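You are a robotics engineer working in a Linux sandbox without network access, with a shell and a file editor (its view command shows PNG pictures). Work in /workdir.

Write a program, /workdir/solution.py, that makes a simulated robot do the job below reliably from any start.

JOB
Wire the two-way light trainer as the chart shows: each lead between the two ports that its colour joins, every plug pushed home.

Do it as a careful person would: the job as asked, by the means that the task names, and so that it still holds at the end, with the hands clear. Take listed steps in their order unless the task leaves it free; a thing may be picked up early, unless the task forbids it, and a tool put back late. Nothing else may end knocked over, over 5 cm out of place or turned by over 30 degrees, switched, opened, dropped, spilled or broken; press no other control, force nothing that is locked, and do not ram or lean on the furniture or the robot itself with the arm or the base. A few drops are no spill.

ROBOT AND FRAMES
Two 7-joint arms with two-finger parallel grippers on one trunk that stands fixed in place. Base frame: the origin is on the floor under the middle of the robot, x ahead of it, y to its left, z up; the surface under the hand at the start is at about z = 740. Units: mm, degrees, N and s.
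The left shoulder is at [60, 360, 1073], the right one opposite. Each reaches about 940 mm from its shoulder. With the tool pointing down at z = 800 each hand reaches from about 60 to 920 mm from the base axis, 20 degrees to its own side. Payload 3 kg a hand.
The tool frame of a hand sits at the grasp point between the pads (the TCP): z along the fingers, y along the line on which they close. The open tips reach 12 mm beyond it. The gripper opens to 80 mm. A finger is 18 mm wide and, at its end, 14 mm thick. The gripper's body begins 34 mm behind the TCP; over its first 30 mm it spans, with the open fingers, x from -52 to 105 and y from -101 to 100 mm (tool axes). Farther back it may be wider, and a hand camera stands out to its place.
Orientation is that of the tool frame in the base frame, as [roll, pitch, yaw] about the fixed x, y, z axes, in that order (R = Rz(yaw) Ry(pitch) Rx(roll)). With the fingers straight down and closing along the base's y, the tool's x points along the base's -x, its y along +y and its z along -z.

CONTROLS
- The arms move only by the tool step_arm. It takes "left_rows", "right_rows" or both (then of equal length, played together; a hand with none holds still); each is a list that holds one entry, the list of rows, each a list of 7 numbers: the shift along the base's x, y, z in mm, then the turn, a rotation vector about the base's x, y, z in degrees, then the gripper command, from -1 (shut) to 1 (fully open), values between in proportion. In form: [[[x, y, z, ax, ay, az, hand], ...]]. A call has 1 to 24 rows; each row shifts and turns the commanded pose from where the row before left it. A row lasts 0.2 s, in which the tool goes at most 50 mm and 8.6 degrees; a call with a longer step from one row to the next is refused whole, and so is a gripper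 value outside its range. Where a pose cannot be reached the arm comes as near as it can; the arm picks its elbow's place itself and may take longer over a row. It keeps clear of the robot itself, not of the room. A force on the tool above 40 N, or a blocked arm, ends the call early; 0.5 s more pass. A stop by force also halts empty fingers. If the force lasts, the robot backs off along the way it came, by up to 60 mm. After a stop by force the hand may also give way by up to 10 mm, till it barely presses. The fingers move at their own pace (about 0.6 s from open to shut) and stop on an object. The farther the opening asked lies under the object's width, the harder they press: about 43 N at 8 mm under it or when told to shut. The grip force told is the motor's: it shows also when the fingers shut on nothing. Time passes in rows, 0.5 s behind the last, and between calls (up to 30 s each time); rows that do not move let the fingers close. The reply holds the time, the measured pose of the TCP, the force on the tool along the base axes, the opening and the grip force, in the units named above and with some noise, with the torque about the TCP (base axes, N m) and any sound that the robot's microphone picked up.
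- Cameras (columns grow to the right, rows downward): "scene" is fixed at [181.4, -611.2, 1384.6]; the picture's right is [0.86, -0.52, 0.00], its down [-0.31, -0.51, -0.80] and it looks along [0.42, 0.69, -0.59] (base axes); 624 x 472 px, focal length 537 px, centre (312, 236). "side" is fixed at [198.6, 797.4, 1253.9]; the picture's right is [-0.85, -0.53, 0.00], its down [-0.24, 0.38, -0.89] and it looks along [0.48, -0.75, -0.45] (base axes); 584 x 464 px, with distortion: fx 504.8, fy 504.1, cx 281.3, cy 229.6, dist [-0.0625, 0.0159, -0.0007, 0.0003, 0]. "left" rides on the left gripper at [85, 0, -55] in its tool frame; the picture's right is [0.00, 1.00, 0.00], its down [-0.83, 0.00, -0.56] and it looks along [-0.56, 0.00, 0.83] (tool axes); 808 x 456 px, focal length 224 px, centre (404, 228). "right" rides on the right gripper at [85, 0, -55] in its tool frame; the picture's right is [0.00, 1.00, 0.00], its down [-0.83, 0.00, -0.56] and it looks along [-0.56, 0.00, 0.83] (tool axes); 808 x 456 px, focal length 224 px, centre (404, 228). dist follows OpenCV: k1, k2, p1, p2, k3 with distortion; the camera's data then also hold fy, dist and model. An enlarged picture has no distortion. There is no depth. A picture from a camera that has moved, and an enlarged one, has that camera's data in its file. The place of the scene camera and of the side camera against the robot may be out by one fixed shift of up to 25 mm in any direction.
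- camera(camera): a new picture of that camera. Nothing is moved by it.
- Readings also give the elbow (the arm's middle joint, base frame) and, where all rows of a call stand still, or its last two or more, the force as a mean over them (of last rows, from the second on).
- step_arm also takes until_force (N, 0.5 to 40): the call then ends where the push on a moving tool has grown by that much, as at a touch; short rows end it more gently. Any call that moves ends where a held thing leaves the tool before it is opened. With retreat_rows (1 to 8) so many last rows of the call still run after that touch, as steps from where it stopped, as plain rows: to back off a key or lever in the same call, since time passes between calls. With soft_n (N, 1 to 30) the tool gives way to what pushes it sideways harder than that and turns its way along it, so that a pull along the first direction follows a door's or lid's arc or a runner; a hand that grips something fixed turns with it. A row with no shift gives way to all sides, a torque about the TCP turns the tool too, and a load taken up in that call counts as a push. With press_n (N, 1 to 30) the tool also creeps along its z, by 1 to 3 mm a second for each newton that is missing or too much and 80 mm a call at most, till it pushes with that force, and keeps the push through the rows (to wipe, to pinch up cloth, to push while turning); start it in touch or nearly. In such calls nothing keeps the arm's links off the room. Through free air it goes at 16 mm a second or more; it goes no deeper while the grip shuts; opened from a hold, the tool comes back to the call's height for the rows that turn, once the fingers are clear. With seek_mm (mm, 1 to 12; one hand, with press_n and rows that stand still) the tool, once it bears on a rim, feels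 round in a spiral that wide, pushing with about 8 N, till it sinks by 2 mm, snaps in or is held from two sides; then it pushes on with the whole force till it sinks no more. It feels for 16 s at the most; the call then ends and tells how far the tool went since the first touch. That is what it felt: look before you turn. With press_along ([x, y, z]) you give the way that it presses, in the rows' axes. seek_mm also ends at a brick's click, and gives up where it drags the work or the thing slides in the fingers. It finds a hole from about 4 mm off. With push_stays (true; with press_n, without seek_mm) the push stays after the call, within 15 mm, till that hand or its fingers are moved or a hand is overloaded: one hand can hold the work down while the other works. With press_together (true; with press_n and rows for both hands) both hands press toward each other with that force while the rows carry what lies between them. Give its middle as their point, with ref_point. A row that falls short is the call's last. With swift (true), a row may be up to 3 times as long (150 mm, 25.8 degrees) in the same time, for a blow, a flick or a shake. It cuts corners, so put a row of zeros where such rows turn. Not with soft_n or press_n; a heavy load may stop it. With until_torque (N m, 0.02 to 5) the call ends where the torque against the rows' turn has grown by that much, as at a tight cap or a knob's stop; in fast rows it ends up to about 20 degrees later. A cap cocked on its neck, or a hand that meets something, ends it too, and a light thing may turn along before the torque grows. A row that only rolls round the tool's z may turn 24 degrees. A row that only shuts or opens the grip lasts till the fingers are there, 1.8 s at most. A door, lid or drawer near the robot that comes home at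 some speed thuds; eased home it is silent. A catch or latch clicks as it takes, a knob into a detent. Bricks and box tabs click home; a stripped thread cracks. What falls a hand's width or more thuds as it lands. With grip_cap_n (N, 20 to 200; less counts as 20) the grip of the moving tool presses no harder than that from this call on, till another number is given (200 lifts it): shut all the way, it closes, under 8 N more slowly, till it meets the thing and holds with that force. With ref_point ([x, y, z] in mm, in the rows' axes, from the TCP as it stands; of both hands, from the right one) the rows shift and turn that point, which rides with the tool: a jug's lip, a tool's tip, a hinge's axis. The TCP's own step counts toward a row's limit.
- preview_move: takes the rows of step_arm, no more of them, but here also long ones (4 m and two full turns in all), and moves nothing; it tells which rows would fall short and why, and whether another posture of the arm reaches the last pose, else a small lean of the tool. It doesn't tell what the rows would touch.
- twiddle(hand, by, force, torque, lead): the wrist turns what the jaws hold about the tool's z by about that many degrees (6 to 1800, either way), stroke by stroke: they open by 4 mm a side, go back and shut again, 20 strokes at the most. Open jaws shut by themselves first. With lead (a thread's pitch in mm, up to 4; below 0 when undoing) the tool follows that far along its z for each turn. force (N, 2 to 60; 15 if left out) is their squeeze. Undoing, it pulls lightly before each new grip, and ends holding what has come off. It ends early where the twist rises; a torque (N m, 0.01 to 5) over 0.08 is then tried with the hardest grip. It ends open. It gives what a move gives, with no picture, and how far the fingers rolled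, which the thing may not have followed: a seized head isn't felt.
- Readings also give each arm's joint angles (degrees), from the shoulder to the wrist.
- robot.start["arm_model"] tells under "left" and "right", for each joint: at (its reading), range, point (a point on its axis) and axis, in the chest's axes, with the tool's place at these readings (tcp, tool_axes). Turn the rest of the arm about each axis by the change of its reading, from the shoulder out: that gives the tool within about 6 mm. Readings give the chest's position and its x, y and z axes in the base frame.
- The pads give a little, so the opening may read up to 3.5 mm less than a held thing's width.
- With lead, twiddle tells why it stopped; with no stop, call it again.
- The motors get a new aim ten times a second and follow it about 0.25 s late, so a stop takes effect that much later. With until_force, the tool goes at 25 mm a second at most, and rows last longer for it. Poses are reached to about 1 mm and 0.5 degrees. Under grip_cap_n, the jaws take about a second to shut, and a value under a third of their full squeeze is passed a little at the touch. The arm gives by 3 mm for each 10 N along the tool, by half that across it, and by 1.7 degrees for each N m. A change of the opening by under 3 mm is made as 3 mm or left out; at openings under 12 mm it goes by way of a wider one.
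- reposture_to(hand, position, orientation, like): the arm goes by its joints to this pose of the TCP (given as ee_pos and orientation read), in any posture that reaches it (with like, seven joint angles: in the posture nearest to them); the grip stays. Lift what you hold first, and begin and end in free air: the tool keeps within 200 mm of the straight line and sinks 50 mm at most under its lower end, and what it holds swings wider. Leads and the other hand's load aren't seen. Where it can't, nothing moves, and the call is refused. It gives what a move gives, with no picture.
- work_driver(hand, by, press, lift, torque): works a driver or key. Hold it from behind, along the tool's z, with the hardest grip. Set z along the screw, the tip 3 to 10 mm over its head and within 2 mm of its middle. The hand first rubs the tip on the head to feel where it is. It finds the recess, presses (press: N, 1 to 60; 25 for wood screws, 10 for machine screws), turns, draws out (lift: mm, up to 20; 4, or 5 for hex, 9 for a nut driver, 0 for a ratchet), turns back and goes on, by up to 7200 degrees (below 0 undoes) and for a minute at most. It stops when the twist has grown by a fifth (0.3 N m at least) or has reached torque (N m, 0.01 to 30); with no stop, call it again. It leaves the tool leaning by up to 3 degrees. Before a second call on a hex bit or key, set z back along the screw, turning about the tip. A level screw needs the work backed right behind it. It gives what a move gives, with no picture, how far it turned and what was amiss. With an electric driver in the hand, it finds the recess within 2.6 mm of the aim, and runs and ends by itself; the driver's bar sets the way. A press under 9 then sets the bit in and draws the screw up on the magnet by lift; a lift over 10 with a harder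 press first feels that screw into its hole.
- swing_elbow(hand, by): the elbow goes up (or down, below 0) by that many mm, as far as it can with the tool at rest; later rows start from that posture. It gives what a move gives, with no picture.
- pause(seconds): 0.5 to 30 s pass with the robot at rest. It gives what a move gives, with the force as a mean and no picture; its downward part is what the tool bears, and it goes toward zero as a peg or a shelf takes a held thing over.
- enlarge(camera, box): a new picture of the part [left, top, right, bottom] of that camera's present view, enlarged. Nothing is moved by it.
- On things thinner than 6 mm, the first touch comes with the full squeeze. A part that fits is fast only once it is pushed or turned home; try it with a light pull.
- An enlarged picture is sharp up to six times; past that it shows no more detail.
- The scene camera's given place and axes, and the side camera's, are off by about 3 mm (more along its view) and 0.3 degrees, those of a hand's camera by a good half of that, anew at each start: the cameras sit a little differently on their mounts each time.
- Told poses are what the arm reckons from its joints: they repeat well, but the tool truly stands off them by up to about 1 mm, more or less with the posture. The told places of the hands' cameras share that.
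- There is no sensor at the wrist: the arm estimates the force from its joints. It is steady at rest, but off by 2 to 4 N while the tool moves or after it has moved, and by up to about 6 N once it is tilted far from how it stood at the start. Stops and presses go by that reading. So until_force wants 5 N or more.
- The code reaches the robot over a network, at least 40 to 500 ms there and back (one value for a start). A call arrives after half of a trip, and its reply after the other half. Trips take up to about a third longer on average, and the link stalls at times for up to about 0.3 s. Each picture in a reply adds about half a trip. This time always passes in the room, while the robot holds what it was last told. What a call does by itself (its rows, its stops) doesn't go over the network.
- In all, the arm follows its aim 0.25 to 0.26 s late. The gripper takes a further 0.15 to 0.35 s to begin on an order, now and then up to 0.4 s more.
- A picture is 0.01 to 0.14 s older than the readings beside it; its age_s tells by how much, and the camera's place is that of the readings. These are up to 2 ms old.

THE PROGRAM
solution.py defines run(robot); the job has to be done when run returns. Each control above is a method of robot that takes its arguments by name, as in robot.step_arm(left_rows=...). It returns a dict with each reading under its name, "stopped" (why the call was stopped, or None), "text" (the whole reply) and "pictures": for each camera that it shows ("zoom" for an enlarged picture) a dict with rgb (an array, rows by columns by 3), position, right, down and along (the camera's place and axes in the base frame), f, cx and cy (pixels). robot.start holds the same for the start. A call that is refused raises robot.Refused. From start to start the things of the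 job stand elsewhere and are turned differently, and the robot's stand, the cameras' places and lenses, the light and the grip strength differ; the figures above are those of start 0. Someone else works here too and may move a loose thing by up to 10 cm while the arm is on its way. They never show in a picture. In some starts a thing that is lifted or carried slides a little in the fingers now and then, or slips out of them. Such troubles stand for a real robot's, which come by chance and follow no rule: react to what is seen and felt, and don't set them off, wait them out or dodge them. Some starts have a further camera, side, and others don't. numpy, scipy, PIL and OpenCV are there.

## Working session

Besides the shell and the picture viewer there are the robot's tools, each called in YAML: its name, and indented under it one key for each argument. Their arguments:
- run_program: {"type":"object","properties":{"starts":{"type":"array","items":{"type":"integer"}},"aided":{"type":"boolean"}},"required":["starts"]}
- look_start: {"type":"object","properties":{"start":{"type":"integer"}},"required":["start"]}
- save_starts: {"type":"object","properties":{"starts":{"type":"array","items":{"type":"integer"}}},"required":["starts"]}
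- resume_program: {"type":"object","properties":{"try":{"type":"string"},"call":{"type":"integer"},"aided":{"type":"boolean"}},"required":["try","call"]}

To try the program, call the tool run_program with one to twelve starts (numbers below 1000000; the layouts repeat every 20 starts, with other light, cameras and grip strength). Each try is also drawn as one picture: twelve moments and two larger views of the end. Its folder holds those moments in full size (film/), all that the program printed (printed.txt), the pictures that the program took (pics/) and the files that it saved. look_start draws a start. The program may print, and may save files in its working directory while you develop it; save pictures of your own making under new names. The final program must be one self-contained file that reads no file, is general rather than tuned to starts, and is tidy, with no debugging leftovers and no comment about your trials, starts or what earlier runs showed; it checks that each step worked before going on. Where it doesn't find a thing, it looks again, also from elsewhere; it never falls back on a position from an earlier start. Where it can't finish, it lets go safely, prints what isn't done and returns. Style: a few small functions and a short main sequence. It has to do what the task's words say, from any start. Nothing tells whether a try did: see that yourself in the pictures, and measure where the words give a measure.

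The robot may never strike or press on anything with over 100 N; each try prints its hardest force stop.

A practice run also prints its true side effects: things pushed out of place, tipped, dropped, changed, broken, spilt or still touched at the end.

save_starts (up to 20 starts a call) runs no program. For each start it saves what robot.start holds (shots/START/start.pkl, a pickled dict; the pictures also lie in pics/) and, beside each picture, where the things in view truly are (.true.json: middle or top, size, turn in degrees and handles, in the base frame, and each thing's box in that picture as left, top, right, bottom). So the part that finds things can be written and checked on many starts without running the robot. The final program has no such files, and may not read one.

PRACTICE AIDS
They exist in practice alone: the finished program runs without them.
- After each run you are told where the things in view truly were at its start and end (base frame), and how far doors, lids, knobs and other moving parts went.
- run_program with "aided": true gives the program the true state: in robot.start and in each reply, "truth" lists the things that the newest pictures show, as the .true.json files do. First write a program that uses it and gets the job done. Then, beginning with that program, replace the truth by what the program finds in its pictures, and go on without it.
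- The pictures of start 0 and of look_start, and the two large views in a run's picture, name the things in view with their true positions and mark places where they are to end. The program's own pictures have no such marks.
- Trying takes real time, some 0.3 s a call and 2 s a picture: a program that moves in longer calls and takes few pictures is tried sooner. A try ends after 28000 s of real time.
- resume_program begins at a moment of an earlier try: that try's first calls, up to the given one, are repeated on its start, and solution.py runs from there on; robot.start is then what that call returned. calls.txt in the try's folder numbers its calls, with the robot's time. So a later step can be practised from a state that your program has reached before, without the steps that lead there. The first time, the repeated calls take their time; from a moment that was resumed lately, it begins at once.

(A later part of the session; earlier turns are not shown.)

```bash
cd /workdir && cat src/f_act.py
```

```text
# ---------------------------------------------------------------- moving a plug

MAX_GAP = 0.9  # a plug whose foot stands higher over its port is not home
DITHER = 1.6 * np.array([(0, 0, 0), (0, 0, 0), (1, 0, 0), (-1, 0, 0), (0, 1, 0), (0, -1, 0)])


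class HeldPlug:
    """A plug between a hand's fingers.  Its foot, its point and its swing are kept in the hand's frame."""

    def __init__(self, hand, foot, lean, tilt=0.0):
        self.hand, self.lean, self.lowest_lean = hand, lean, min(lean, -8) - 4
        self.take(foot, tilt)

    def take(self, foot, tilt=0.0):
        """Shuts the fingers on the plug whose foot is there."""
        hand = self.hand
        hand.grip(0)
        dlog('grip', hand.width, hand.force)
        self.foot, self.swing, self.by_neck = hand.rot.inv().apply(foot - hand.pos), tilt - hand.lean, False
        if not 8.5 < hand.width < 14:
            raise Trouble('the fingers did not shut on the plug')

    @property
    def point(self):
        return self.foot - PIN * swung(self.swing)[0]

    @property
    def tip(self):
        return self.hand.pos + self.hand.rot.apply(self.point)

    @property
    def slide(self):
        """How far it has slid out of the fingers."""
        return -self.foot @ swung(self.swing)[0] - GRIP_HEIGHT

    @property
    def box(self):
        return self.hand.box_round(self.hand.pos + self.hand.rot.apply([0, 0, 35 + max(self.slide - 6, 0)]), 84)

    def slid_off(self):
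        """True once, when the fingers have slid off the barrel and hold the plug by its neck."""
        if self.hand.width < 1:
            raise Trouble('the plug slipped out of the fingers')
        if self.hand.width > 8 or self.by_neck:
            return False
        self.foot, self.by_neck = -(GRIP_HEIGHT + 18) * swung(self.swing)[0], True
        dlog('note', 'slid', self.hand.width)
        return True

    def bring(self, place, **options):
        """Brings the tip to `place`, with the plug as nearly upright as the hand has room and reach for."""
        hand = self.hand
        self.slid_off()
        for lean in np.linspace(np.clip(-self.swing, self.lowest_lean, 33), self.lean, 6):
            rot = attitude(hand.yaw, lean)
            if hand.stretch(place - rot.apply(self.point), rot.apply(UP)) < MAX_STRETCH + 4:
                break
        hand.go(place - rot.apply(self.point), rot, **options)

    def pictures(self, *places):
        box, views = self.box, []
        for place in places:
            self.bring(place, stride=15)
            views.append(self.hand.look(box))
        return views

    def measure(self, views):
        """Takes its pose from the views; False if they do not show it clearly."""
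        fit = HeldPlugFit([self.hand.own(view) for view in views], self.foot, self.swing)
        clear = fit.quality > 0.52 or (fit.quality > 0.4 and np.linalg.norm(fit.tip - self.point) < 2.5)
        dlog('fit', clear, fit.swing + self.lean, fit.tip - self.point, fit.quality, self.slide, fit.tip)
        if clear:
            self.foot, self.swing = fit.foot, fit.swing
        return clear

    def rests_on(self, z):
        """Corrects its distance from the camera, knowing that the tip rests on the level z."""
        sight = self.point - self.hand.eye.origin
        self.foot = self.foot + sight * (z - self.tip[2]) / self.hand.rot.apply(sight)[2]


def grasp(bench, lead, hand, hole, yaw, lean, run_up):
    """Grips the lead's plug that stands in that hole.  The hand comes from behind and bends the arch away."""
    def path(*offsets):
        return [foot + (GRIP_HEIGHT + rise) * UP - behind * heading(yaw) for behind, rise in offsets]

    call_up(bench, hand)
    foot, hand.opening = bench.holes[hole], 26.0
    start, ready = path((run_up, 32), (40, 32))
    dtag('pre')
    hand.travel(at_height(start, TRAVEL_Z), yaw, lean)
    hand.straighten()
    if not hand.travel(start, yaw, lean) or (run_up > 40 and not hand.glide([ready], 16)):
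        raise Trouble('the hand did not get to the plug')
    if hole < len(PORTS):
        found = bench.track(hand.look())
        foot = bench.holes[hole]
    else:
        view = hand.look(hand.box_round(foot + 15 * UP, 70))
        seen, quality = find_standing_plug(view, foot)
        dlog('stand', seen - foot, quality, lead.shows(hand, view, seen))
        found, foot = quality > 0.35 and lead.shows(hand, view, seen), (seen + foot) / 2
    if not found and not any(failed == hole for _, failed, _ in bench.failures):
        raise Trouble('the plug was not seen where it was')
    dtag('grasp')
    way = path((30, 30), (16, 22), (6, 11), (0, 0))
    hand.glide(way, 20)
    dtag('open'); hand.look()
    if np.linalg.norm(hand.pos - way[-1]) > 4:
        raise Trouble('the fingers did not get down to the plug')
    return HeldPlug(hand, foot, lean)


def pull(plug):
    """Draws a plug out of its hole and makes sure that it has come along."""
    hand, start = plug.hand, plug.hand.pos
    dtag('pull')
    out = hand.go(start + (PIN + 14) * UP, stride=5) or hand.pos[2] > start[2] + 11
    if out and plug.slid_off():
        dtag('slid')
        out = plug.measure(plug.pictures(plug.tip + 16 * UP, plug.tip + 28 * UP))
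        if not out:
            hand.glide([start + 20 * UP], 8)
    if not out:
        raise Trouble('the plug did not come out')


def carrying_poses(bench, move):
    """The hand's poses on its way round the lead's other plug."""
    count = int(max(abs(move.place_yaw - move.pick_yaw) / 6.4, abs(move.swing) / 10, 12)) + 2
    points, turned = route(*bench.holes[[move.source, move.target, move.anchor]], move.swing, count)
    yaws = move.pick_yaw + turned * (move.place_yaw - move.pick_yaw)
    return [move.hand.within_reach(point + GRIP_HEIGHT * UP, attitude(yaw, move.lean))
            for point, yaw in zip(points, yaws)]


def carry(plug, poses):
    """Carries the plug through the poses, but not on where its lead pulls tight; gives how many it passed."""
    hand, passed = plug.hand, 0
    dtag('carry')
    for _ in range(3):
        plug.slid_off()
        lift = max(plug.slide - 4, 0) * UP
        if hand.follow([(pos + lift, rot) for pos, rot in poses[passed:]], stride=12, until_force=9):
            dlog('carried', hand.width, hand.force, np.array(hand.joints))
            return len(poses)
        passed = np.argmin([np.linalg.norm(pos + lift - hand.pos) + 100 * (rot * hand.rot.inv()).magnitude()
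                            for pos, rot in poses])
        dlog('note', 'tight', passed, len(poses), hand.pos - poses[0][0], hand.force)
        if np.linalg.norm(hand.force) > 9:
            break
    return passed


def find_port(bench, hand, hole, view):
    """Where the view shows the port; if it does not, where the print on the trainer's face puts it."""
    if hole >= len(PORTS):
        return bench.holes[hole]
    pixel = measure_port(view, bench.holes[hole])
    if pixel is None:
        dtag('wide')
        if bench.track(hand.look()):
            pixel = measure_port(view, bench.holes[hole])
    port = bench.holes[hole]
    dlog('port', pixel is not None, 0 if pixel is None else view.on_level(pixel, port[2]) - port)
    return port if pixel is None else view.on_level(pixel, port[2])


def aim(bench, plug, hole, anchor):
    """Measures the held plug and its port in pictures from several heights; gives the port's place."""
    over = bench.holes[hole] + 19 * UP
    up = UP + 0.45 * unit(at_height(bench.holes[anchor] - over, 0))  # keeps the lead slack
    plug.slid_off()
    dtag('first')
    views = plug.pictures(over + 15 * up, over)
    clear = plug.measure(views)
    port = find_port(bench, plug.hand, hole, views[-1])
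    dtag('higher')
    if not clear and not plug.measure(plug.pictures(over + 44 * up, over + 30 * up)):
        plug.measure(plug.pictures(over + 8 * up, port + 8 * UP))
    plug.bring(port + 8 * UP, stride=15)
    return port


def enter(plug, port, depth):
    """Lowers the tip into the port; gives how deep it got."""
    dtag('enter')
    for _ in range(3):
        plug.bring(port + 3 * UP)
        if np.linalg.norm((plug.tip - port)[:2]) < 0.5:
            break
    if np.linalg.norm((plug.tip - port)[:2]) > 3:
        raise Trouble('the hand did not get to the port')
    plug.bring(port - depth * UP, stride=2.5, until_force=12)
    dlog('enter', port[2] - plug.tip[2], (plug.tip - port)[:2], plug.hand.force)
    return port[2] - plug.tip[2]


def set_upright(plug, port):
    """Swings a plug that has turned between the pads back again, with its tip pressed into the port's mouth."""
    hand = plug.hand
    enter(plug, port, 2.0)
    tip, lean, tilt = plug.tip, hand.lean, plug.swing + hand.lean
    axis = swung(plug.swing)[0]
    arm = (PIVOT - plug.point) @ axis
    pivot = plug.point + arm * axis
    poses = []
    for part in np.linspace(0.2, 1, 5):
        rot, rest = attitude(hand.yaw, lean + part * (plug.lean - lean)), np.radians((1 - part) * tilt)
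        poses.append((tip + arm * (np.cos(rest) * UP + np.sin(rest) * heading(hand.yaw)) - rot.apply(pivot), rot))
    dtag('upright')
    hand.press(poses, 7)
    dlog('note', 'upright', tilt, lean, hand.force)
    hand.go(hand.pos + 22 * UP, stride=6)
    plug.foot, plug.swing = pivot - (arm - PIN) * swung(-plug.lean)[0], -plug.lean


def regrip(plug, port):
    """Stands an entered plug that has slid in the fingers in its port, and grips it lower down."""
    hand = plug.hand
    plug.bring(port - 11 * UP, stride=2.5, until_force=6)
    foot = at_height(port, plug.tip[2] + PIN)
    dtag('regrip'); dlog('note', 'regrip', plug.slide, foot[2] - port[2])
    hand.grip(20.0)
    hand.follow([(foot + GRIP_HEIGHT * UP, attitude(hand.yaw, plug.lean))], stride=5)
    plug.take(foot)


def push_home(plug, port):
    """Pushes an entered plug down till it sits on its port; where it binds, the hand sways while it presses."""
    hand = plug.hand
    hand.heard = ''
    start, sway = hand.pos, heading(hand.yaw)
    inward = unit(at_height(hand.shoulder - start, 0))  # the arm gives outward as it pushes
    way = PIN + 10 + plug.tip[2] - port[2]
    dtag('push')
    hand.follow([(start + 0.5 * way * -UP + 1.5 * inward, hand.rot), (start - way * UP + 1.8 * inward, hand.rot)],
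                stride=2.5, until_force=26)
    for step, shift in enumerate((2, -4, 5.5, -7, 8, -9, None)):
        dtag('seat')
        depth, gap = port[2] - plug.tip[2], seat_gap(hand.look(plug.box), port)
        dlog('push', depth, 'none' if gap is None else gap, bool(hand.reply['stopped']), hand.force, 'snap' in hand.heard)
        if ('snap' in hand.heard and depth > PIN - 1.5) if gap is None else gap < MAX_GAP:
            return True
        if shift is None or depth < 7 or (gap is None and depth > PIN + 2):
            return False
        dtag('wiggle')
        hand.press([(hand.pos + shift * part * np.copysign(1, sway @ inward) * sway, hand.rot)
                    for part in (0.25, 0.5, 0.75, 1, 1)], 21 + step)


def insert(bench, plug, hole, anchor):
    """Puts the held plug into a hole; False if several tries fail."""
    hand = plug.hand
    for attempt, dither in enumerate(DITHER):
        port = aim(bench, plug, hole, anchor)
        for _ in range(3):
            if abs(plug.swing + hand.lean) > 4 or (attempt and abs(plug.swing + plug.lean) > 10):
                set_upright(plug, port)
                port = aim(bench, plug, hole, anchor)
        depth = enter(plug, port + hand.rot.apply(dither), 7.0)
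        if depth > 3 and (plug.by_neck or plug.slide > 7):
            regrip(plug, port)
        if depth > 3 and (push_home(plug, port) if hole < len(PORTS) else hand.glide([hand.pos - 9 * UP], 12)):
            return True
        dtag('miss'); hand.look(plug.box)
        if depth < -1.2:
            plug.rests_on(port[2])
        hand.go(hand.pos + (port[2] + 14 - plug.tip[2]) * UP, stride=6)
    return False


def other_yaw(bench, lead, move):
    """The best yaw at the move's port that is not far from the hand's present one."""
    yaws, cost, _ = Planner(bench, lead).stance_towards(move.hand, move.target, move.anchor)
    return yaws[(cost[LEANS == move.lean] + strain(np.abs(yaws - move.hand.yaw), 30, 60)).argmin()]


def withdraw(bench, hand):
    """Lets go and rises clear of the leads, feeling for any that has caught on a finger or the camera."""
    def rise(z, force):
        return hand.creep([at_height(hand.pos, z)], max(force + min(hand.force[2] + 3, 0), 5))

    dtag('release')
    hand.go(hand.pos + 4 * UP)
    if hand.pos[2] < bench.trainer[2] + 60 and not rise(bench.trainer[2] + 62, 6.5):
        hand.go(hand.pos - 8 * UP)
    low, back, left = hand.pos, -heading(hand.yaw), heading(hand.yaw + 90)
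    ways = (RUN_UPS[0] * back, 0 * back, 50 * left, -50 * left, -45 * back, RUN_UPS[-1] * back)
    for force, shift in itertools.product((6.5, 9, 14), ways):
        hand.creep([low + shift, low + shift + 6 * UP], force + 2)
        if hand.force[2] > -force and rise(TRAVEL_Z - 45, force):
            return
        dlog('note', 'caught', hand.pos - low, hand.force); dtag('caught'); hand.look()
        hand.go(at_height(hand.pos, min(low[2], hand.pos[2])), stride=10)
    raise Snagged('a lead hangs on the %s hand' % hand.name)


def deliver(bench, lead, plug, move):
    """Takes the held plug to its port, or else back to where it came from; gives the hole that it is in."""
    hand, poses = plug.hand, carrying_poses(bench, move)
    passed = carry(plug, poses)
    if passed == len(poses):
        if insert(bench, plug, move.target, move.anchor):
            return move.target
        bench.failures.append((hand, move.target, hand.yaw))
        yaw = other_yaw(bench, lead, move)
        dlog('note', 'reyaw', hand.yaw, yaw)
        hand.follow([(hand.pos + 25 * UP, hand.rot), (hand.pos + 25 * UP, attitude(yaw, move.lean))])
        if insert(bench, plug, move.target, move.anchor):
            return move.target
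    dlog('note', 'back', passed)
    hand.follow(poses[1:passed][::-1], stride=12)
    if not insert(bench, plug, move.source, move.anchor):
        plug.bring(bench.holes[move.source] - 5 * UP, stride=2.5, until_force=6)
        raise Trouble('the plug did not go in')
    return move.source


@contextlib.contextmanager
def working(bench, lead, hand, hole=None, yaw=0.0):
    """Whatever happens to a lead's plug in there, the hand lets go and gets clear.  A failed stance is noted."""
    try:
        yield
    except Trouble:
        bench.failures.append((hand, hole, yaw))
        raise
    finally:
        lead.lost = hand.pos
        hand.grip(24.0 if hand.width > 1 else 50.0)
        withdraw(bench, hand)
        dtag('after'); hand.look()


def move_plug(bench, lead, move):
    """Takes one of a lead's plugs from its hole to a port."""
    dlog('MOVE', lead.name, move.hand.name, np.array(move[1:4]), np.array(move[4:]).round())
    with working(bench, lead, move.hand, move.source, move.pick_yaw):
        plug = grasp(bench, lead, move.hand, move.source, move.pick_yaw, move.lean, move.run_up)
        pull(plug)
        lead.holes = frozenset([move.anchor])
        lead.holes |= {deliver(bench, lead, plug, move)}
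        if move.source in lead.holes:
            raise Trouble('the plug had to go back')
        lead.twist = move.twist
```

```bash
cd /workdir && cat src/g_fetch.py src/h_job.py; cat dev/rec.py; cat dev/e15.py; cat dev/e16.py; cat dev/e17.py
```

```text
# ---------------------------------------------------------------- getting a fallen plug back

DANGLE_Z = 1090.0  # a hand at this height lifts a whole lead clear of the others
SIDES = ((0, -15), (-60, -15), (60, -15), (-120, 0))  # wrist angles and leans for looking at a place from all round


def nearest_hand(bench, place):
    return min(bench.hands, key=lambda hand: np.linalg.norm(place - hand.shoulder))


def stands_in(bench, lead, hole):
    """Whether one of the lead's plugs is seen standing in that hole."""
    foot = bench.holes[hole]
    hand = nearest_hand(bench, foot)
    call_up(bench, hand)
    for wrist, lean in SIDES:
        dtag('stands')
        view = hand.look_from(foot + MIDDLE * UP, hand.yaw_for(foot, wrist), lean - 8, 250, 110)
        seen, quality = find_standing_plug(view, foot)
        dlog('note', 'stands', hole, quality, lead.shows(hand, view, seen))
        if quality > 0.42 and lead.shows(hand, view, seen):
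            return True
    return False


def find_fallen(bench, lead, near, reach):
    """The middle and the axis of a plug of that lead which lies within `reach` of a point."""
    def allowed(points):
        on_face = (points[..., :2] - bench.trainer[:2]) @ turn2(bench.trainer[3])
        over_face = ((on_face > np.min(FACE, axis=1)) & (on_face < np.max(FACE, axis=1))).all(axis=-1)
        free = [np.linalg.norm(points - bench.holes[hole] - 22 * UP, axis=-1) > 22 for hole in lead.holes]
        return np.all(free + [points[..., 2] > TABLE_Z + over_face * PANEL_HEIGHT, on_face[..., 0] < 210], axis=0)

    hand = nearest_hand(bench, near)
    call_up(bench, hand)
    dtag('search')
    for reach, least in ((reach, 0.2), (30, 0.35)):
        near = at_height(near, bench.racks[0][2])
        views = [hand.look_from(near, hand.yaw_for(near, wrist), lean, 280, 1.2 * reach + 160) for wrist, lean in SIDES]
        score, near, axis = PlugSearch(views, hand.white, lead.colour).find(near, reach, allowed)
        dlog('note', 'found', score, near, axis)
        if score < least:
            raise Trouble('the fallen plug was not found')
    return near, axis


def lay_out(bench, lead):
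    """Takes a lead by its standing plug to a rack and drags it out along a free row, where the other can be got at."""
    (hole,), planner = lead.holes, Planner(bench, lead)
    towards = min(set(range(len(bench.holes))) - {hole}, key=lambda other: np.linalg.norm(bench.holes[other] - lead.lost))
    _, hand, inner, outer = min(planner.rack_rows(), key=lambda row: row[0] + planner.best_stance(row[1], hole, towards)[0])
    _, yaw, lean = planner.best_stance(hand, hole, towards)
    dlog('MOVE', lead.name, hand.name, np.array([hole, inner, outer]), np.array([yaw, 0, lean]).round())
    with working(bench, lead, hand, hole, yaw):
        plug = grasp(bench, lead, hand, hole, yaw, lean, RUN_UPS[-1])
        pull(plug)
        lead.holes = frozenset()
        dtag('dangle')
        if not hand.glide([at_height(hand.pos, DANGLE_Z)], 12):
            dlog('note', 'dangle stopped', hand.pos, hand.force)
        hand.look()
        _, yaw, plug.lean = planner.best_stance(hand, inner, outer)
        start, outward = bench.holes[inner], unit(bench.holes[outer] - bench.holes[inner])
        hand.travel(at_height(start + 90 * outward, DANGLE_Z), yaw, plug.lean)
        hand.look()
        for out, up in ((90, 190), (50, 125), (0, 70)):
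            hand.glide([start + out * outward + up * UP], 12)
            hand.look()
        if not insert(bench, plug, inner, outer):
            raise Trouble('the plug did not go into the rack')
        lead.holes = frozenset([inner])
    lead.lost = bench.holes[outer] + 20 * outward
    return hand, outer


def pick_up(hand, middle, axis):
    """Grips a lying plug, with the fingers leaning towards its tip."""
    tilt = np.degrees(np.arccos(axis[2]))
    yaw = hand.yaw_for(middle, np.mean(WRIST_ANGLES))
    yaw, lean, hand.opening = yaw + wrap(bearing(axis) - yaw), min(tilt, 24), 32.0
    goal = middle + 2 * axis - attitude(yaw, lean).apply(PIVOT + [0, 0, 1])
    dtag('pick')
    if not hand.travel(goal + 110 * UP, yaw, lean):
        raise Trouble('the hand did not get to the fallen plug')
    hand.glide([goal + 14 * UP], 12)
    hand.look()
    if not hand.creep([goal], 6):
        hand.go(hand.pos + 1.5 * UP)
    hand.look(); dlog('note', 'picked', tilt, hand.pos - goal, hand.force)
    return HeldPlug(hand, middle - MIDDLE * axis, LEANS[0], tilt)


def stand_up(bench, plug, hole, anchor):
    """Takes a plug that lies across the fingers to a rack's outer hole, swings it upright there and puts it in."""
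    hand, port, plug.lowest_lean = plug.hand, bench.holes[hole], LOWEST_LEAN
    yaw = hand.yaw_for(port, np.mean(WRIST_ANGLES))
    yaw += wrap(bearing(bench.holes[anchor] - port) - yaw)
    dtag('stand')
    hand.go(hand.pos + 45 * UP, stride=8)
    hand.look(plug.box)
    hand.go(port + 75 * UP, attitude(yaw, 0), stride=12)
    plug.pictures(port + 25 * UP, port + 8 * UP)
    set_upright(plug, port + 2 * heading(yaw))
    return insert(bench, plug, hole, anchor)


def fetch(bench, lead):
    """Stands a lead that has lost a plug, or both, in a row of a rack again."""
    while len(lead.holes) < 2:
        if lead.holes:
            hand, outer = lay_out(bench, lead)
            (inner,), (middle, axis) = lead.holes, find_fallen(bench, lead, lead.lost, 110)
        else:
            middle, axis = find_fallen(bench, lead, lead.lost, 220)
            _, hand, inner, outer = min(Planner(bench, lead).rack_rows(),
                                        key=lambda row: row[0] + 20 * (row[1] is not nearest_hand(bench, middle)))
        dlog('MOVE', lead.name, hand.name, np.array([outer, outer, inner]), np.zeros(3))
        with working(bench, lead, hand):
            plug = pick_up(hand, middle, axis)
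            if not lead.holes:
                hand.glide([at_height(hand.pos, DANGLE_Z)], 12)
                hand.travel(at_height(bench.holes[outer], DANGLE_Z), hand.yaw)
            if not stand_up(bench, plug, outer, inner):
                raise Trouble('the fallen plug did not go into the rack')
            lead.holes, lead.twist = lead.holes | {outer}, 0.0


# ---------------------------------------------------------------- the job

def wire(bench, lead, goal):
    """Walks a lead to those ports.  Where a step fails, it looks again and plans anew."""
    for _ in range(7):
        try:
            fetch(bench, lead)
            for move in Planner(bench, lead).walk(goal, lead.twist)[1]:
                move_plug(bench, lead, move)
            return
        except Trouble as trouble:
            print('%s: %s' % (lead.name, trouble))
            dlog('note', 'trouble', trouble)
            look_again(bench)
            lead.holes = frozenset(hole for hole in lead.holes if stands_in(bench, lead, hole))


def inspect(bench, owners):
    """Looks at the ports from several sides: those that never show their lead's plug home, and those seen empty."""
    doubtful, empty = set(owners), set()
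    for hand in bench.hands:
        for yaw, lean in ((0, -24), (-35, -24), (35, -24), (-65, -24), (18, -12), (65, -24), (-18, -12)):
            half = [port for port in doubtful - empty if (PORTS[port, 1] >= 0) == (hand.side > 0)]
            if not half:
                break
            call_up(bench, hand)
            dtag('audit')
            view = hand.look_from(bench.holes[half].mean(axis=0), hand.side * yaw, lean, 300, 170)
            bench.track(view)
            for port in half:
                foot = bench.holes[port]
                gap, seen = seat_gap(view, foot), owners[port].shows(hand, view, foot)
                if seen and gap is not None and gap < MAX_GAP:
                    doubtful.remove(port)
                elif not seen and measure_port(view, foot, 31) is not None:
                    empty.add(port)
            dlog('looked', hand.name, yaw, sorted(doubtful & set(half)), sorted(empty))
    dlog('audit', sorted(doubtful), sorted(empty))
    return doubtful - empty, empty


def press_again(bench, lead, port):
    """Presses on the top of a plug that stands in its port, with the fingers shut."""
    anchor, = lead.holes - {port}
    planner = Planner(bench, lead)
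    hand = min(bench.hands, key=lambda hand: planner.best_stance(hand, port, anchor))
    _, yaw, lean = planner.best_stance(hand, port, anchor)
    dlog('MOVE', lead.name, hand.name, np.array([port, port, anchor]), np.array([yaw, yaw, lean]).round())
    call_up(bench, hand)
    hand.opening = 0.0
    top, back = bench.holes[port] + PLUG_HEIGHT * UP - attitude(yaw, lean).apply(FINGERTIP), -heading(yaw)
    dtag('thumb')
    if hand.travel(top + 60 * back + 90 * UP, yaw, lean):
        hand.glide([top + 45 * back + 50 * UP, top + 16 * back + 24 * UP, top + 14 * UP], 12)
        dtag('open'); hand.look(); dlog('note', 'over', hand.pos - top, hand.force)
        if np.linalg.norm((hand.pos - top)[:2]) < 4:
            hand.follow([(top - 16 * UP, hand.rot)], stride=2.5, until_force=24)
            hand.look(); dlog('note', 'thumb', hand.pos - top, hand.force)
    bench.failures.append((hand, port, yaw))
    withdraw(bench, hand)


def finish(bench):
    """Checks every plug and mends what is amiss; gives what is still not done in the end."""
    for rounds_left in (3, 2, 1, 0):
        owners = {port: lead for lead in bench.leads if lead.holes == lead.ports for port in lead.ports}
        loose, empty = inspect(bench, owners)
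        for port in empty:
            owners[port].holes, owners[port].lost = owners[port].holes - {port}, bench.holes[port]
        unwired = [lead for lead in bench.leads if lead.holes != lead.ports]
        if not (loose or unwired) or not rounds_left:
            return (['the plug in %s is not seen home' % PORT_NAMES[port] for port in loose]
                    + [lead.name + ' is not wired' for lead in unwired])
        for port in loose:
            if owners[port] not in unwired:
                press_again(bench, owners[port], port)
        for lead in unwired:
            wire(bench, lead, lead.ports)


def run(robot):
    hands = [Hand(robot, 'left'), Hand(robot, 'right')]
    try:
        bench = survey(robot, hands)
        for lead, goal in best_order(bench):
            wire(bench, lead, goal)
        undone = finish(bench)
        for hand in hands:
            park(hand)
    except (Trouble, Snagged) as trouble:
        undone = [str(trouble)]
    print('Not done: ' + '; '.join(undone) if undone else 'Done: every lead is in its ports.')


# ---- development recorder
import pickle as _pickle, time as _time
class _Rec:
    def __init__(self, robot):
        self._r = robot; self.Refused = robot.Refused; self.start = robot.start; self.calls = []; self.tag = ''
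        self.calls.append(('start', {}, self._slim(robot.start), ''))
    def _slim(self, r):
        r = dict(r); r['pictures'] = {c: {k: v for k, v in p.items() if k != 'rgb'} for c, p in r.get('pictures', {}).items()}
        return r
    def __getattr__(self, name):
        f = getattr(self._r, name)
        def call(**k):
            r = f(**k); self.calls.append((name, k, self._slim(r), self.tag))
            if name == 'step_arm':
                odd = [l for l in r['text'].splitlines() if l.split(':')[0] not in r and 'snap' not in l]
                if odd or (r['stopped'] and 'until_force' not in k): dlog('!!', self.tag, r['stopped'], odd)
            return r
        return call
_LOG = []
_REC = [None]
def dlog(*a):
    s = ' '.join(np.array2string(x, precision=2, suppress_small=True, max_line_width=999) if isinstance(x, np.ndarray) else (f'{x:.2f}' if isinstance(x, (float, np.floating)) else str(x)) for x in a)
    r = _REC[0]
    clock = next((c[2]['clock'] for c in reversed(r.calls) if 'clock' in c[2]), 0) if r else 0
    _LOG.append(f'[{len(r.calls) - 1 if r else 0} {clock}] ' + s)
def dtag(t):
    if _REC[0]: _REC[0].tag = t
_run = run
def run(robot):
    r = _REC[0] = _Rec(robot); _LOG.clear()
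    try:
        _run(r)
    except Exception:
        import traceback; dlog(traceback.format_exc()); print(traceback.format_exc().splitlines()[-1])
    finally:
        _pickle.dump(r.calls, open('calls.pkl', 'wb')); open('log.txt', 'w').write('\n'.join(_LOG) + '\n')

# ---- dev: deliberate drops, with recovery
_DROPS, _CHANCE = 2, 0.45
class _Enough(Exception): pass
def run(robot):
    global carry, fetch
    hands = [Hand(robot, 'left'), Hand(robot, 'right')]
    bench = survey(robot, hands)
    rng = np.random.default_rng(int(abs(bench.trainer[0]) * 1000))
    real, real_fetch, count = carry, fetch, [0]
    def dropping(plug, poses):
        if count[0] >= _DROPS or rng.random() > _CHANCE:
            return real(plug, poses)
        k = int(np.clip(rng.uniform(-0.1, 1.1), 0, 1) * (len(poses) - 1)) + 1
        real(plug, poses[:k]); dlog('note', 'DROP', k, len(poses), plug.hand.pos); count[0] += 1
        plug.hand.grip(40.0); plug.hand.play([np.zeros(6)] * 2); plug.hand.grip(0)
        raise Trouble('dropped on purpose')
    def fetching(bench, lead):
        need = len(lead.holes) < 2
        real_fetch(bench, lead)
        if need: dlog('note', 'FETCHED', count[0]); print('fetched', count[0])
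        if count[0] >= _DROPS: raise _Enough()
    carry, fetch = dropping, fetching
    try:
        for lead, goal in best_order(bench):
            wire(bench, lead, goal)
            if lead.holes != goal: print('gave up'); break
    except (_Enough, Snagged) as e:
        print(type(e).__name__, count[0])

def run(robot):
    bench = restore(robot); hand = bench.hands[1]; lead = bench.leads[4]
    hole = np.array([524., -311, 762])
    def state(tag):
        r = robot.camera(camera='right')
        t = [t for t in r['truth'] if t['name'] == 'blue plug' and np.linalg.norm(t['centre'] - hand.pos) > 40][0]
        axis = np.cos(np.radians(t['tilt'])) * UP + np.sin(np.radians(t['tilt'])) * heading(t['yaw'])
        tip = np.array(t['centre']) - 29 * axis
        if tag: print(tag, (tip - hole).round(), t['yaw'], t['tilt'], end=' | ')
        return tip, axis
    def slow(shift, stride=3):
        hand.go(hand.pos + shift, stride=stride); hand.play([np.zeros(6)] * 5)
    dtag('t')
    hand.travel(np.array([505, -283, 1040.]), -90, 4)
    for plan in (((0, 8), (40, 12), (80, 28), (110, 50), (130, 80), (140, 120), (130, 160)),
                 ((0, 8), (40, 10), (80, 20), (110, 34), (140, 55), (160, 80), (170, 120), (130, 160)),
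                 ((0, 8), (40, 20), (70, 45), (95, 80), (115, 120), (130, 160))):
        hand.play([np.zeros(6)] * 15)
        tip, axis = state('')
        slow(hole + [0.7, 0, 3] - tip); hand.play([np.zeros(6)] * 8)
        tip, axis = state('\nstart')
        home = hand.pos
        for side, down in plan:
            slow(home - side * unit(at_height(axis, 0)) - down * UP - hand.pos, 5); state('%d,%d' % (side, down))
        hand.follow([(home - side * unit(at_height(axis, 0)) - down * UP, hand.rot) for side, down in plan[::-1]] + [(home + 30 * UP, hand.rot)], stride=10)

def run(robot):
    import pickle
    hands = [Hand(robot, 'left'), Hand(robot, 'right')]
    bench = survey(robot, hands)
    rng = np.random.default_rng(int(abs(bench.trainer[0]) * 1000 + bench.hands[0].white[0] * 100))
    data = []
    for side, hand in enumerate(hands):
        call_up(bench, hand)
        for row in rng.permutation(4)[:3]:
            first = 16 + 8 * side + 2 * row
            lead, = [l for l in bench.leads if first in l.holes]
            hole, other = (first, first + 1)[::rng.choice([1, -1])]
            planner = Planner(bench, lead)
            yaws, cost = planner.stance(hand, hole)
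            askew = np.abs(wrap(bearing(bench.holes[other] - bench.holes[hole]) - yaws))
            k = (cost[0] + 0.1 * np.abs(askew - rng.choice([0, 0, 45, 90, 130]))).argmin()
            try:
                plug = grasp(bench, lead, hand, hole, yaws[k], 4, 60); pull(plug)
            except Trouble as t:
                print(t); hand.grip(30); withdraw(bench, hand); continue
            lead.holes = frozenset()
            hand.glide([at_height(hand.pos, 1160)], 12)
            mid = bench.holes[[first, first + 1]].mean(axis=0); n = len(robot.calls)
            dtag('hang')
            for shift in ((0, 0, 1160), (-40, 40, 1160), (0, -20, 1035), (0, 20, 1020)):
                hand.go(*hand.within_reach(at_height(mid, 0) + shift, hand.rot), stride=15); hand.play([np.zeros(6)] * 14)
                hand.look(hand.box_round(hand.pos - 195 * UP + 25 * heading(hand.yaw), 180))
            data.append(dict(calls=(n, len(robot.calls)), hand=hand.name, colour=lead.colour, name=lead.name, mount=hand.mount, white=hand.white, camera=hand.camera, askew=askew[k], rack=bench.racks[side]))
            pickle.dump(data, open('hang.pkl', 'wb'))
            dtag('away')
            hand.go(at_height(hand.pos, 1160)); hand.travel(np.array([330, hand.side * 650, 1160.]), 0); hand.grip(70); hand.go(hand.pos, attitude(0, -40)); hand.go(hand.pos, attitude(0, 0))
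    print(len(data))
```

```bash
cd /workdir && cat dev/hang_test.py dev/hang.py; cat dev/drops.py | head -40; cat dev/snap.py; cat dev/show.py
```

```text
from hang import *
import time
D=load(); ims=[]; E=[]; K=int(sys.argv[1]); t0=time.time()
ids=[int(x) for x in sys.argv[2:]] or range(len(D))
for i in ids:
    s=D[i]; sh=s['shots']; pic,pos,rot,T=sh[K]; v=View(pic,s['mount'])
    others=[np.mean([o['colour'] for o in D if o['col']==c],axis=0) for c in COL.values() if c!=s['col']]
    grid=np.mgrid[-90:90:2,-90:90:2,0:1].transpose(1,2,3,0)+pos-215*UP
    grid[np.linalg.norm(v.project(grid)-v.project(pos+rot.apply([0,0,18])),axis=-1)<130]=np.nan
    sc,mid,ax=PlugSearch([v],s['white'],s['colour'],others).find(grid,0.72)
    txt=f'{i} {s["col"]} sc {sc:.2f} tilt {np.degrees(np.arccos(ax[2])):.0f} dir {wrap(bearing(ax)-bearing(rot.apply([-1,0,0]))):.0f}'
    if T:
        e=mid-5*ax-T['centre']; u=unit(mid-v.origin); E.append((np.linalg.norm(e-(e@u)*u),e@u,np.degrees(np.arccos(ax[2]))-T['tilt'])); txt+=f' | true {T["tilt"]} lat {E[-1][0]:.1f} depth {E[-1][1]:.0f}'
    if sys.argv[2:] or sc<.5 or (T and (E[-1][0]>2 or abs(E[-1][1])>15)): print(txt)
    im=cv2.resize(pic['rgb'][:,:,::-1],None,fx=3,fy=3,interpolation=cv2.INTER_CUBIC)
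    for x in trace(v,np.concatenate([BARREL_LINE,TIP_LINE],axis=1),mid-16*ax,ax)[0]: cv2.circle(im,tuple((3*x).astype(int)),1,(255,255,0),-1)
    c=(3*v.project(mid-5*ax)).astype(int); im=cv2.getRectSubPix(im,(340,340),(float(c[0]),float(c[1]))); cv2.putText(im,f'{i} {sc:.2f}',(4,30),0,1,(0,255,255),2); ims.append(im)
mont(ims,8,240,out='/workdir/tmp/a.jpg',gamma=.7); print(np.percentile(E,[10,50,90],axis=0).T,time.time()-t0)
import sys; sys.path.insert(0,'/workdir/dev')
from off import *; from mont import mont
g=src(); g['dlog']=lambda *a:None; globals().update({k:v for k,v in g.items() if k not in('calls','src')})
COL={'SUPPLY L':'brown','SUPPLY N':'blue','SUPPLY E':'green','LAMP L':'purple','UPSTAIRS L1':'black','UPSTAIRS L2':'yellow','FUSE OUT':'red','METER OUT':'orange'}
def load():
    if os.path.exists('/workdir/tmp/hang.pkl'): return pickle.load(open('/workdir/tmp/hang.pkl','rb'))
    out=[]
    for d in sorted(glob.glob('/workdir/runs/034_*')):
        run=os.path.basename(d); P=pics(run,'hang')
        for s in pickle.load(open(d+'/hang.pkl','rb')):
            s['run']=run; s['col']=COL[s['name'].split(' - ')[0]]; s['shots']=[]
            for p in P:
                if s['calls'][0]<=p[0]<s['calls'][1]:
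                    h=s['hand']; pos=np.array(p[5][h+'_ee_pos']); rot=Rot.from_euler('xyz',p[5][h+'_orientation'],degrees=True)
                    T=[t for t in p[4].get('truth',[]) if t['name']==s['col']+' plug' and np.linalg.norm(t['centre']-pos)>40]
                    pic={**p[3],'position':pos+rot.apply(s['camera']['position'])}
                    s['shots'].append((pic,pos,rot,T[0] if T else None))
            out.append(s)
    pickle.dump(out,open('/workdir/tmp/hang.pkl','wb')); return out
if __name__=='__main__':
    D=load(); ims=[]
    for i,s in enumerate(D):
        T=[(sh[2].inv().apply(sh[3]['centre']-sh[1]).round(),sh[3]['tilt'],round(wrap(sh[3]['yaw']-bearing(sh[2].apply([-1,0,0]))))) for sh in s['shots'] if sh[3]]
        if T: print(i,s['col'],round(s['askew']),*T[0],'|',*T[-1])
        im=s['shots'][int(sys.argv[1])][0]['rgb'][:,130:680,::-1].copy(); cv2.putText(im,str(i),(4,40),0,1.5,(0,255,255),3); ims.append(im)
    mont(ims,8,240,out='/workdir/tmp/a.jpg',gamma=.7)
import sys; sys.path.insert(0,'/workdir/dev')
from miss import *
NAMES='red green black brown blue orange purple yellow'.split()
def load():
    if os.path.exists('/workdir/tmp/drops.pkl'): return pickle.load(open('/workdir/tmp/drops.pkl','rb'))
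    out=[]
    for f in sorted(glob.glob('/workdir/runs/029_start*/drops.pkl'),key=lambda f:int(f.split('start')[1].split('/')[0])):
        run=f.split('/')[-2]; P=pics(run,'search'); C=calls(run)
        for d in pickle.load(open(f,'rb')):
            d['run']=run; mine=[p for p in P if d['calls'][0]<=p[0]<d['calls'][1]]
            d['pics']=[]
            for p in mine:
                pos,rot=pose(p[5],p[1]); d['pics'].append({**p[3],'position':pos+rot.apply(d['camera'][p[1]]['position'])})
            ports,holes,col=d['leads'][d['lead']]
            d['name']={(10,11):'red',(2,4):'green',(6,13):'black',(0,9):'brown',(1,3):'blue',(12,15):'orange',(5,8):'purple',(7,14):'yellow'}[tuple(ports)]
            H=np.concatenate([placed(PORTS,d['T'])]+[placed(RACK_HOLES,r) for r in d['racks']]); d['anchor']=H[holes[0]]; d['hole']=holes[0]
            T=[t for p in mine for t in p[4]['truth'] if t['name']==d['name']+' plug']
            T=[t for t in T if np.linalg.norm(np.array(t['centre'])-d['anchor']-11*UP)>8]
            d['true']=T[-1] if T else None
            out.append(d)
    pickle.dump(out,open('/workdir/tmp/drops.pkl','wb')); return out
if __name__=='__main__':
    for i,d in enumerate(load()):
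        t=d['true']; s=''
        if t: c=np.array(t['centre']); s=f"{c} tilt {t['tilt']} span {np.linalg.norm((c-d['anchor'])[:2]):.0f} from drop {np.linalg.norm((c-d['spot'])[:2]):.0f}"
        print(i,d['run'][9:],d['calls'][0],d['name'],d['hand'][0],'anchor',d['hole'],d['anchor'].round(),'spot',d['spot'].round(),s)
# snap.py run idx -> tmp/snap.py with restore(robot) giving the bench as it was at that call
import sys,base64,zlib; sys.path.insert(0,'/workdir/dev')
from miss import *
import risk
def snapshot(run,idx):
    P=pics(run); M=mounts(run); L=open(f'/workdir/runs/{run}/log.txt').read(); C=calls(run)
    cal=[p for p in P if p[2]=='cal']; V=lambda p:View(p[3],M[p[1]][0])
    white={p[1]:panel_white(V(p),M[p[1]][1]) for p in cal}
    def fine(v,T):
        e=edge_map(v,1.0); return max((T+[0,0,0,d] for d in np.arange(-.006,.0061,.001)),key=lambda q:edge_score(v,e,PORT_LINE,placed(PORTS,q),UP).sum())
    poses={n:fine(V([p for p in cal if p[1]==n][0]),M[n][1]) for n in M}
    face=np.median([face_print(V(p),poses[p[1]]) for p in cal],axis=0)
    T=(poses['left']+poses['right'])/2
    for m in re.finditer(r'\[(\d+) [\d.]+\] follow \[(.*?)\] (\S+)',L):
        if int(m[1])<=idx and float(m[3])>.14: T[:2]=np.array(m[2].split(),float)[:2]
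    racks=[np.array(m.split(),float) for m in re.findall(r'\] rack \[(.*?)\]',L)][:2]; racks=[np.r_[r[:2],762,r[2]] for r in racks]; cols=[]
    for p,r in zip([p for p in P if p[2]=='rack'],racks):
        cols+=list(tint(np.reshape([plug_colour(V(p),f) for f in placed(RACK_HOLES,r)],(-1,2,3)).mean(1),white[p[1]]))
    chart=np.array(re.findall(r'\] chart \S+ \[(.*?)\]',L)[-1].split(),float)
    W=[(10,11),(2,4),(6,13),(0,9),(1,3),(12,15),(5,8),(7,14)]; holes=[{16+2*i,17+2*i} for i in range(8)]; tw=[0.]*8
    ms=[m for m in risk.moves([run]) if m['i']<idx]; done=[int(x) for x in re.findall(r'\[(\d+) [\d.]+\] push',L)]
    for m,n in zip(ms,ms[1:]+[{'i':idx}]):
        k=[i for i,h in enumerate(holes) if m['h'][2] in h][0]
        if m['grip'] and m['grip'][0]>8:
            holes[k]={m['h'][2]}|({m['h'][1]} if any(m['i']<d<=n['i'] for d in done) else set()); tw[k]=m['v'][4]
    return dict(mount={n:M[n][0] for n in M},white=white,camera={n:hand_of(run,n).camera for n in M},face=face.astype(np.float32),T=T,racks=racks,chart=chart,W=W,holes=holes,cols=cols,tw=tw)
RESTORE='''
def restore(robot, S=None):
    import pickle, base64, zlib
    S = S or pickle.loads(zlib.decompress(base64.b64decode(SNAP)))
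    robot.start = dict(robot.start); robot.start.setdefault('arm_model', S.get('arm_model'))
    if 'left' not in robot.start['pictures'] or 'rgb' not in robot.start['pictures']['left'] or 'right' not in robot.start['pictures']:
        robot.start['pictures'] = {n: robot.camera(camera=n)['pictures'][n] for n in ('left', 'right')}
    hands = [Hand(robot, n) for n in ('left', 'right')]
    for h in hands:
        h.mount, h.white, h.camera = S['mount'][h.name], S['white'][h.name], S['camera'][h.name]
        h.eye = h.own(View(robot.start['pictures'][h.name])); h.opening = 0.0 if h.width < 14 else h.width
    leads = [Lead(p, h, c) for p, h, c in zip(S['W'], S['holes'], S['cols'])]
    for l, t in zip(leads, S['tw']): l.twist = t
    return Bench(hands, S['T'], S['face'], S['racks'], S['chart'], leads)
'''
if __name__=='__main__':
    S=snapshot(sys.argv[1],int(sys.argv[2])); print(S['T'],S['holes'])
    open('/workdir/tmp/snap.py','w').write('\nSNAP = %r\n'%base64.b64encode(zlib.compress(pickle.dumps(S)))+RESTORE)
# show.py cols width run:tag@index|index ...  (nearest picture to that call)
import sys; sys.path.insert(0,'/workdir/dev')
from off import *; from mont import mont
if os.path.exists('/workdir/tmp/a.jpg'): os.remove('/workdir/tmp/a.jpg')
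ims=[]; cache={}
for a in sys.argv[3:]:
    if ':' in a: run,a=a.split(':')
    P=cache.setdefault(run,None) or pics(run); cache[run]=P
    t,i=a.split('@') if '@' in a else (None,a)
    p=min([p for p in P if t in(None,p[2])] or P,key=lambda p:abs(p[0]-int(i)))
    im=p[3]['rgb'][:,:,::-1].copy(); cv2.putText(im,f'{run[4:]} {p[0]} {p[2]}',(4,22),0,.8,(0,255,255),2); ims.append(im)
mont(ims,int(sys.argv[1]),int(sys.argv[2]),out='/workdir/tmp/a.jpg',gamma=.7)
```

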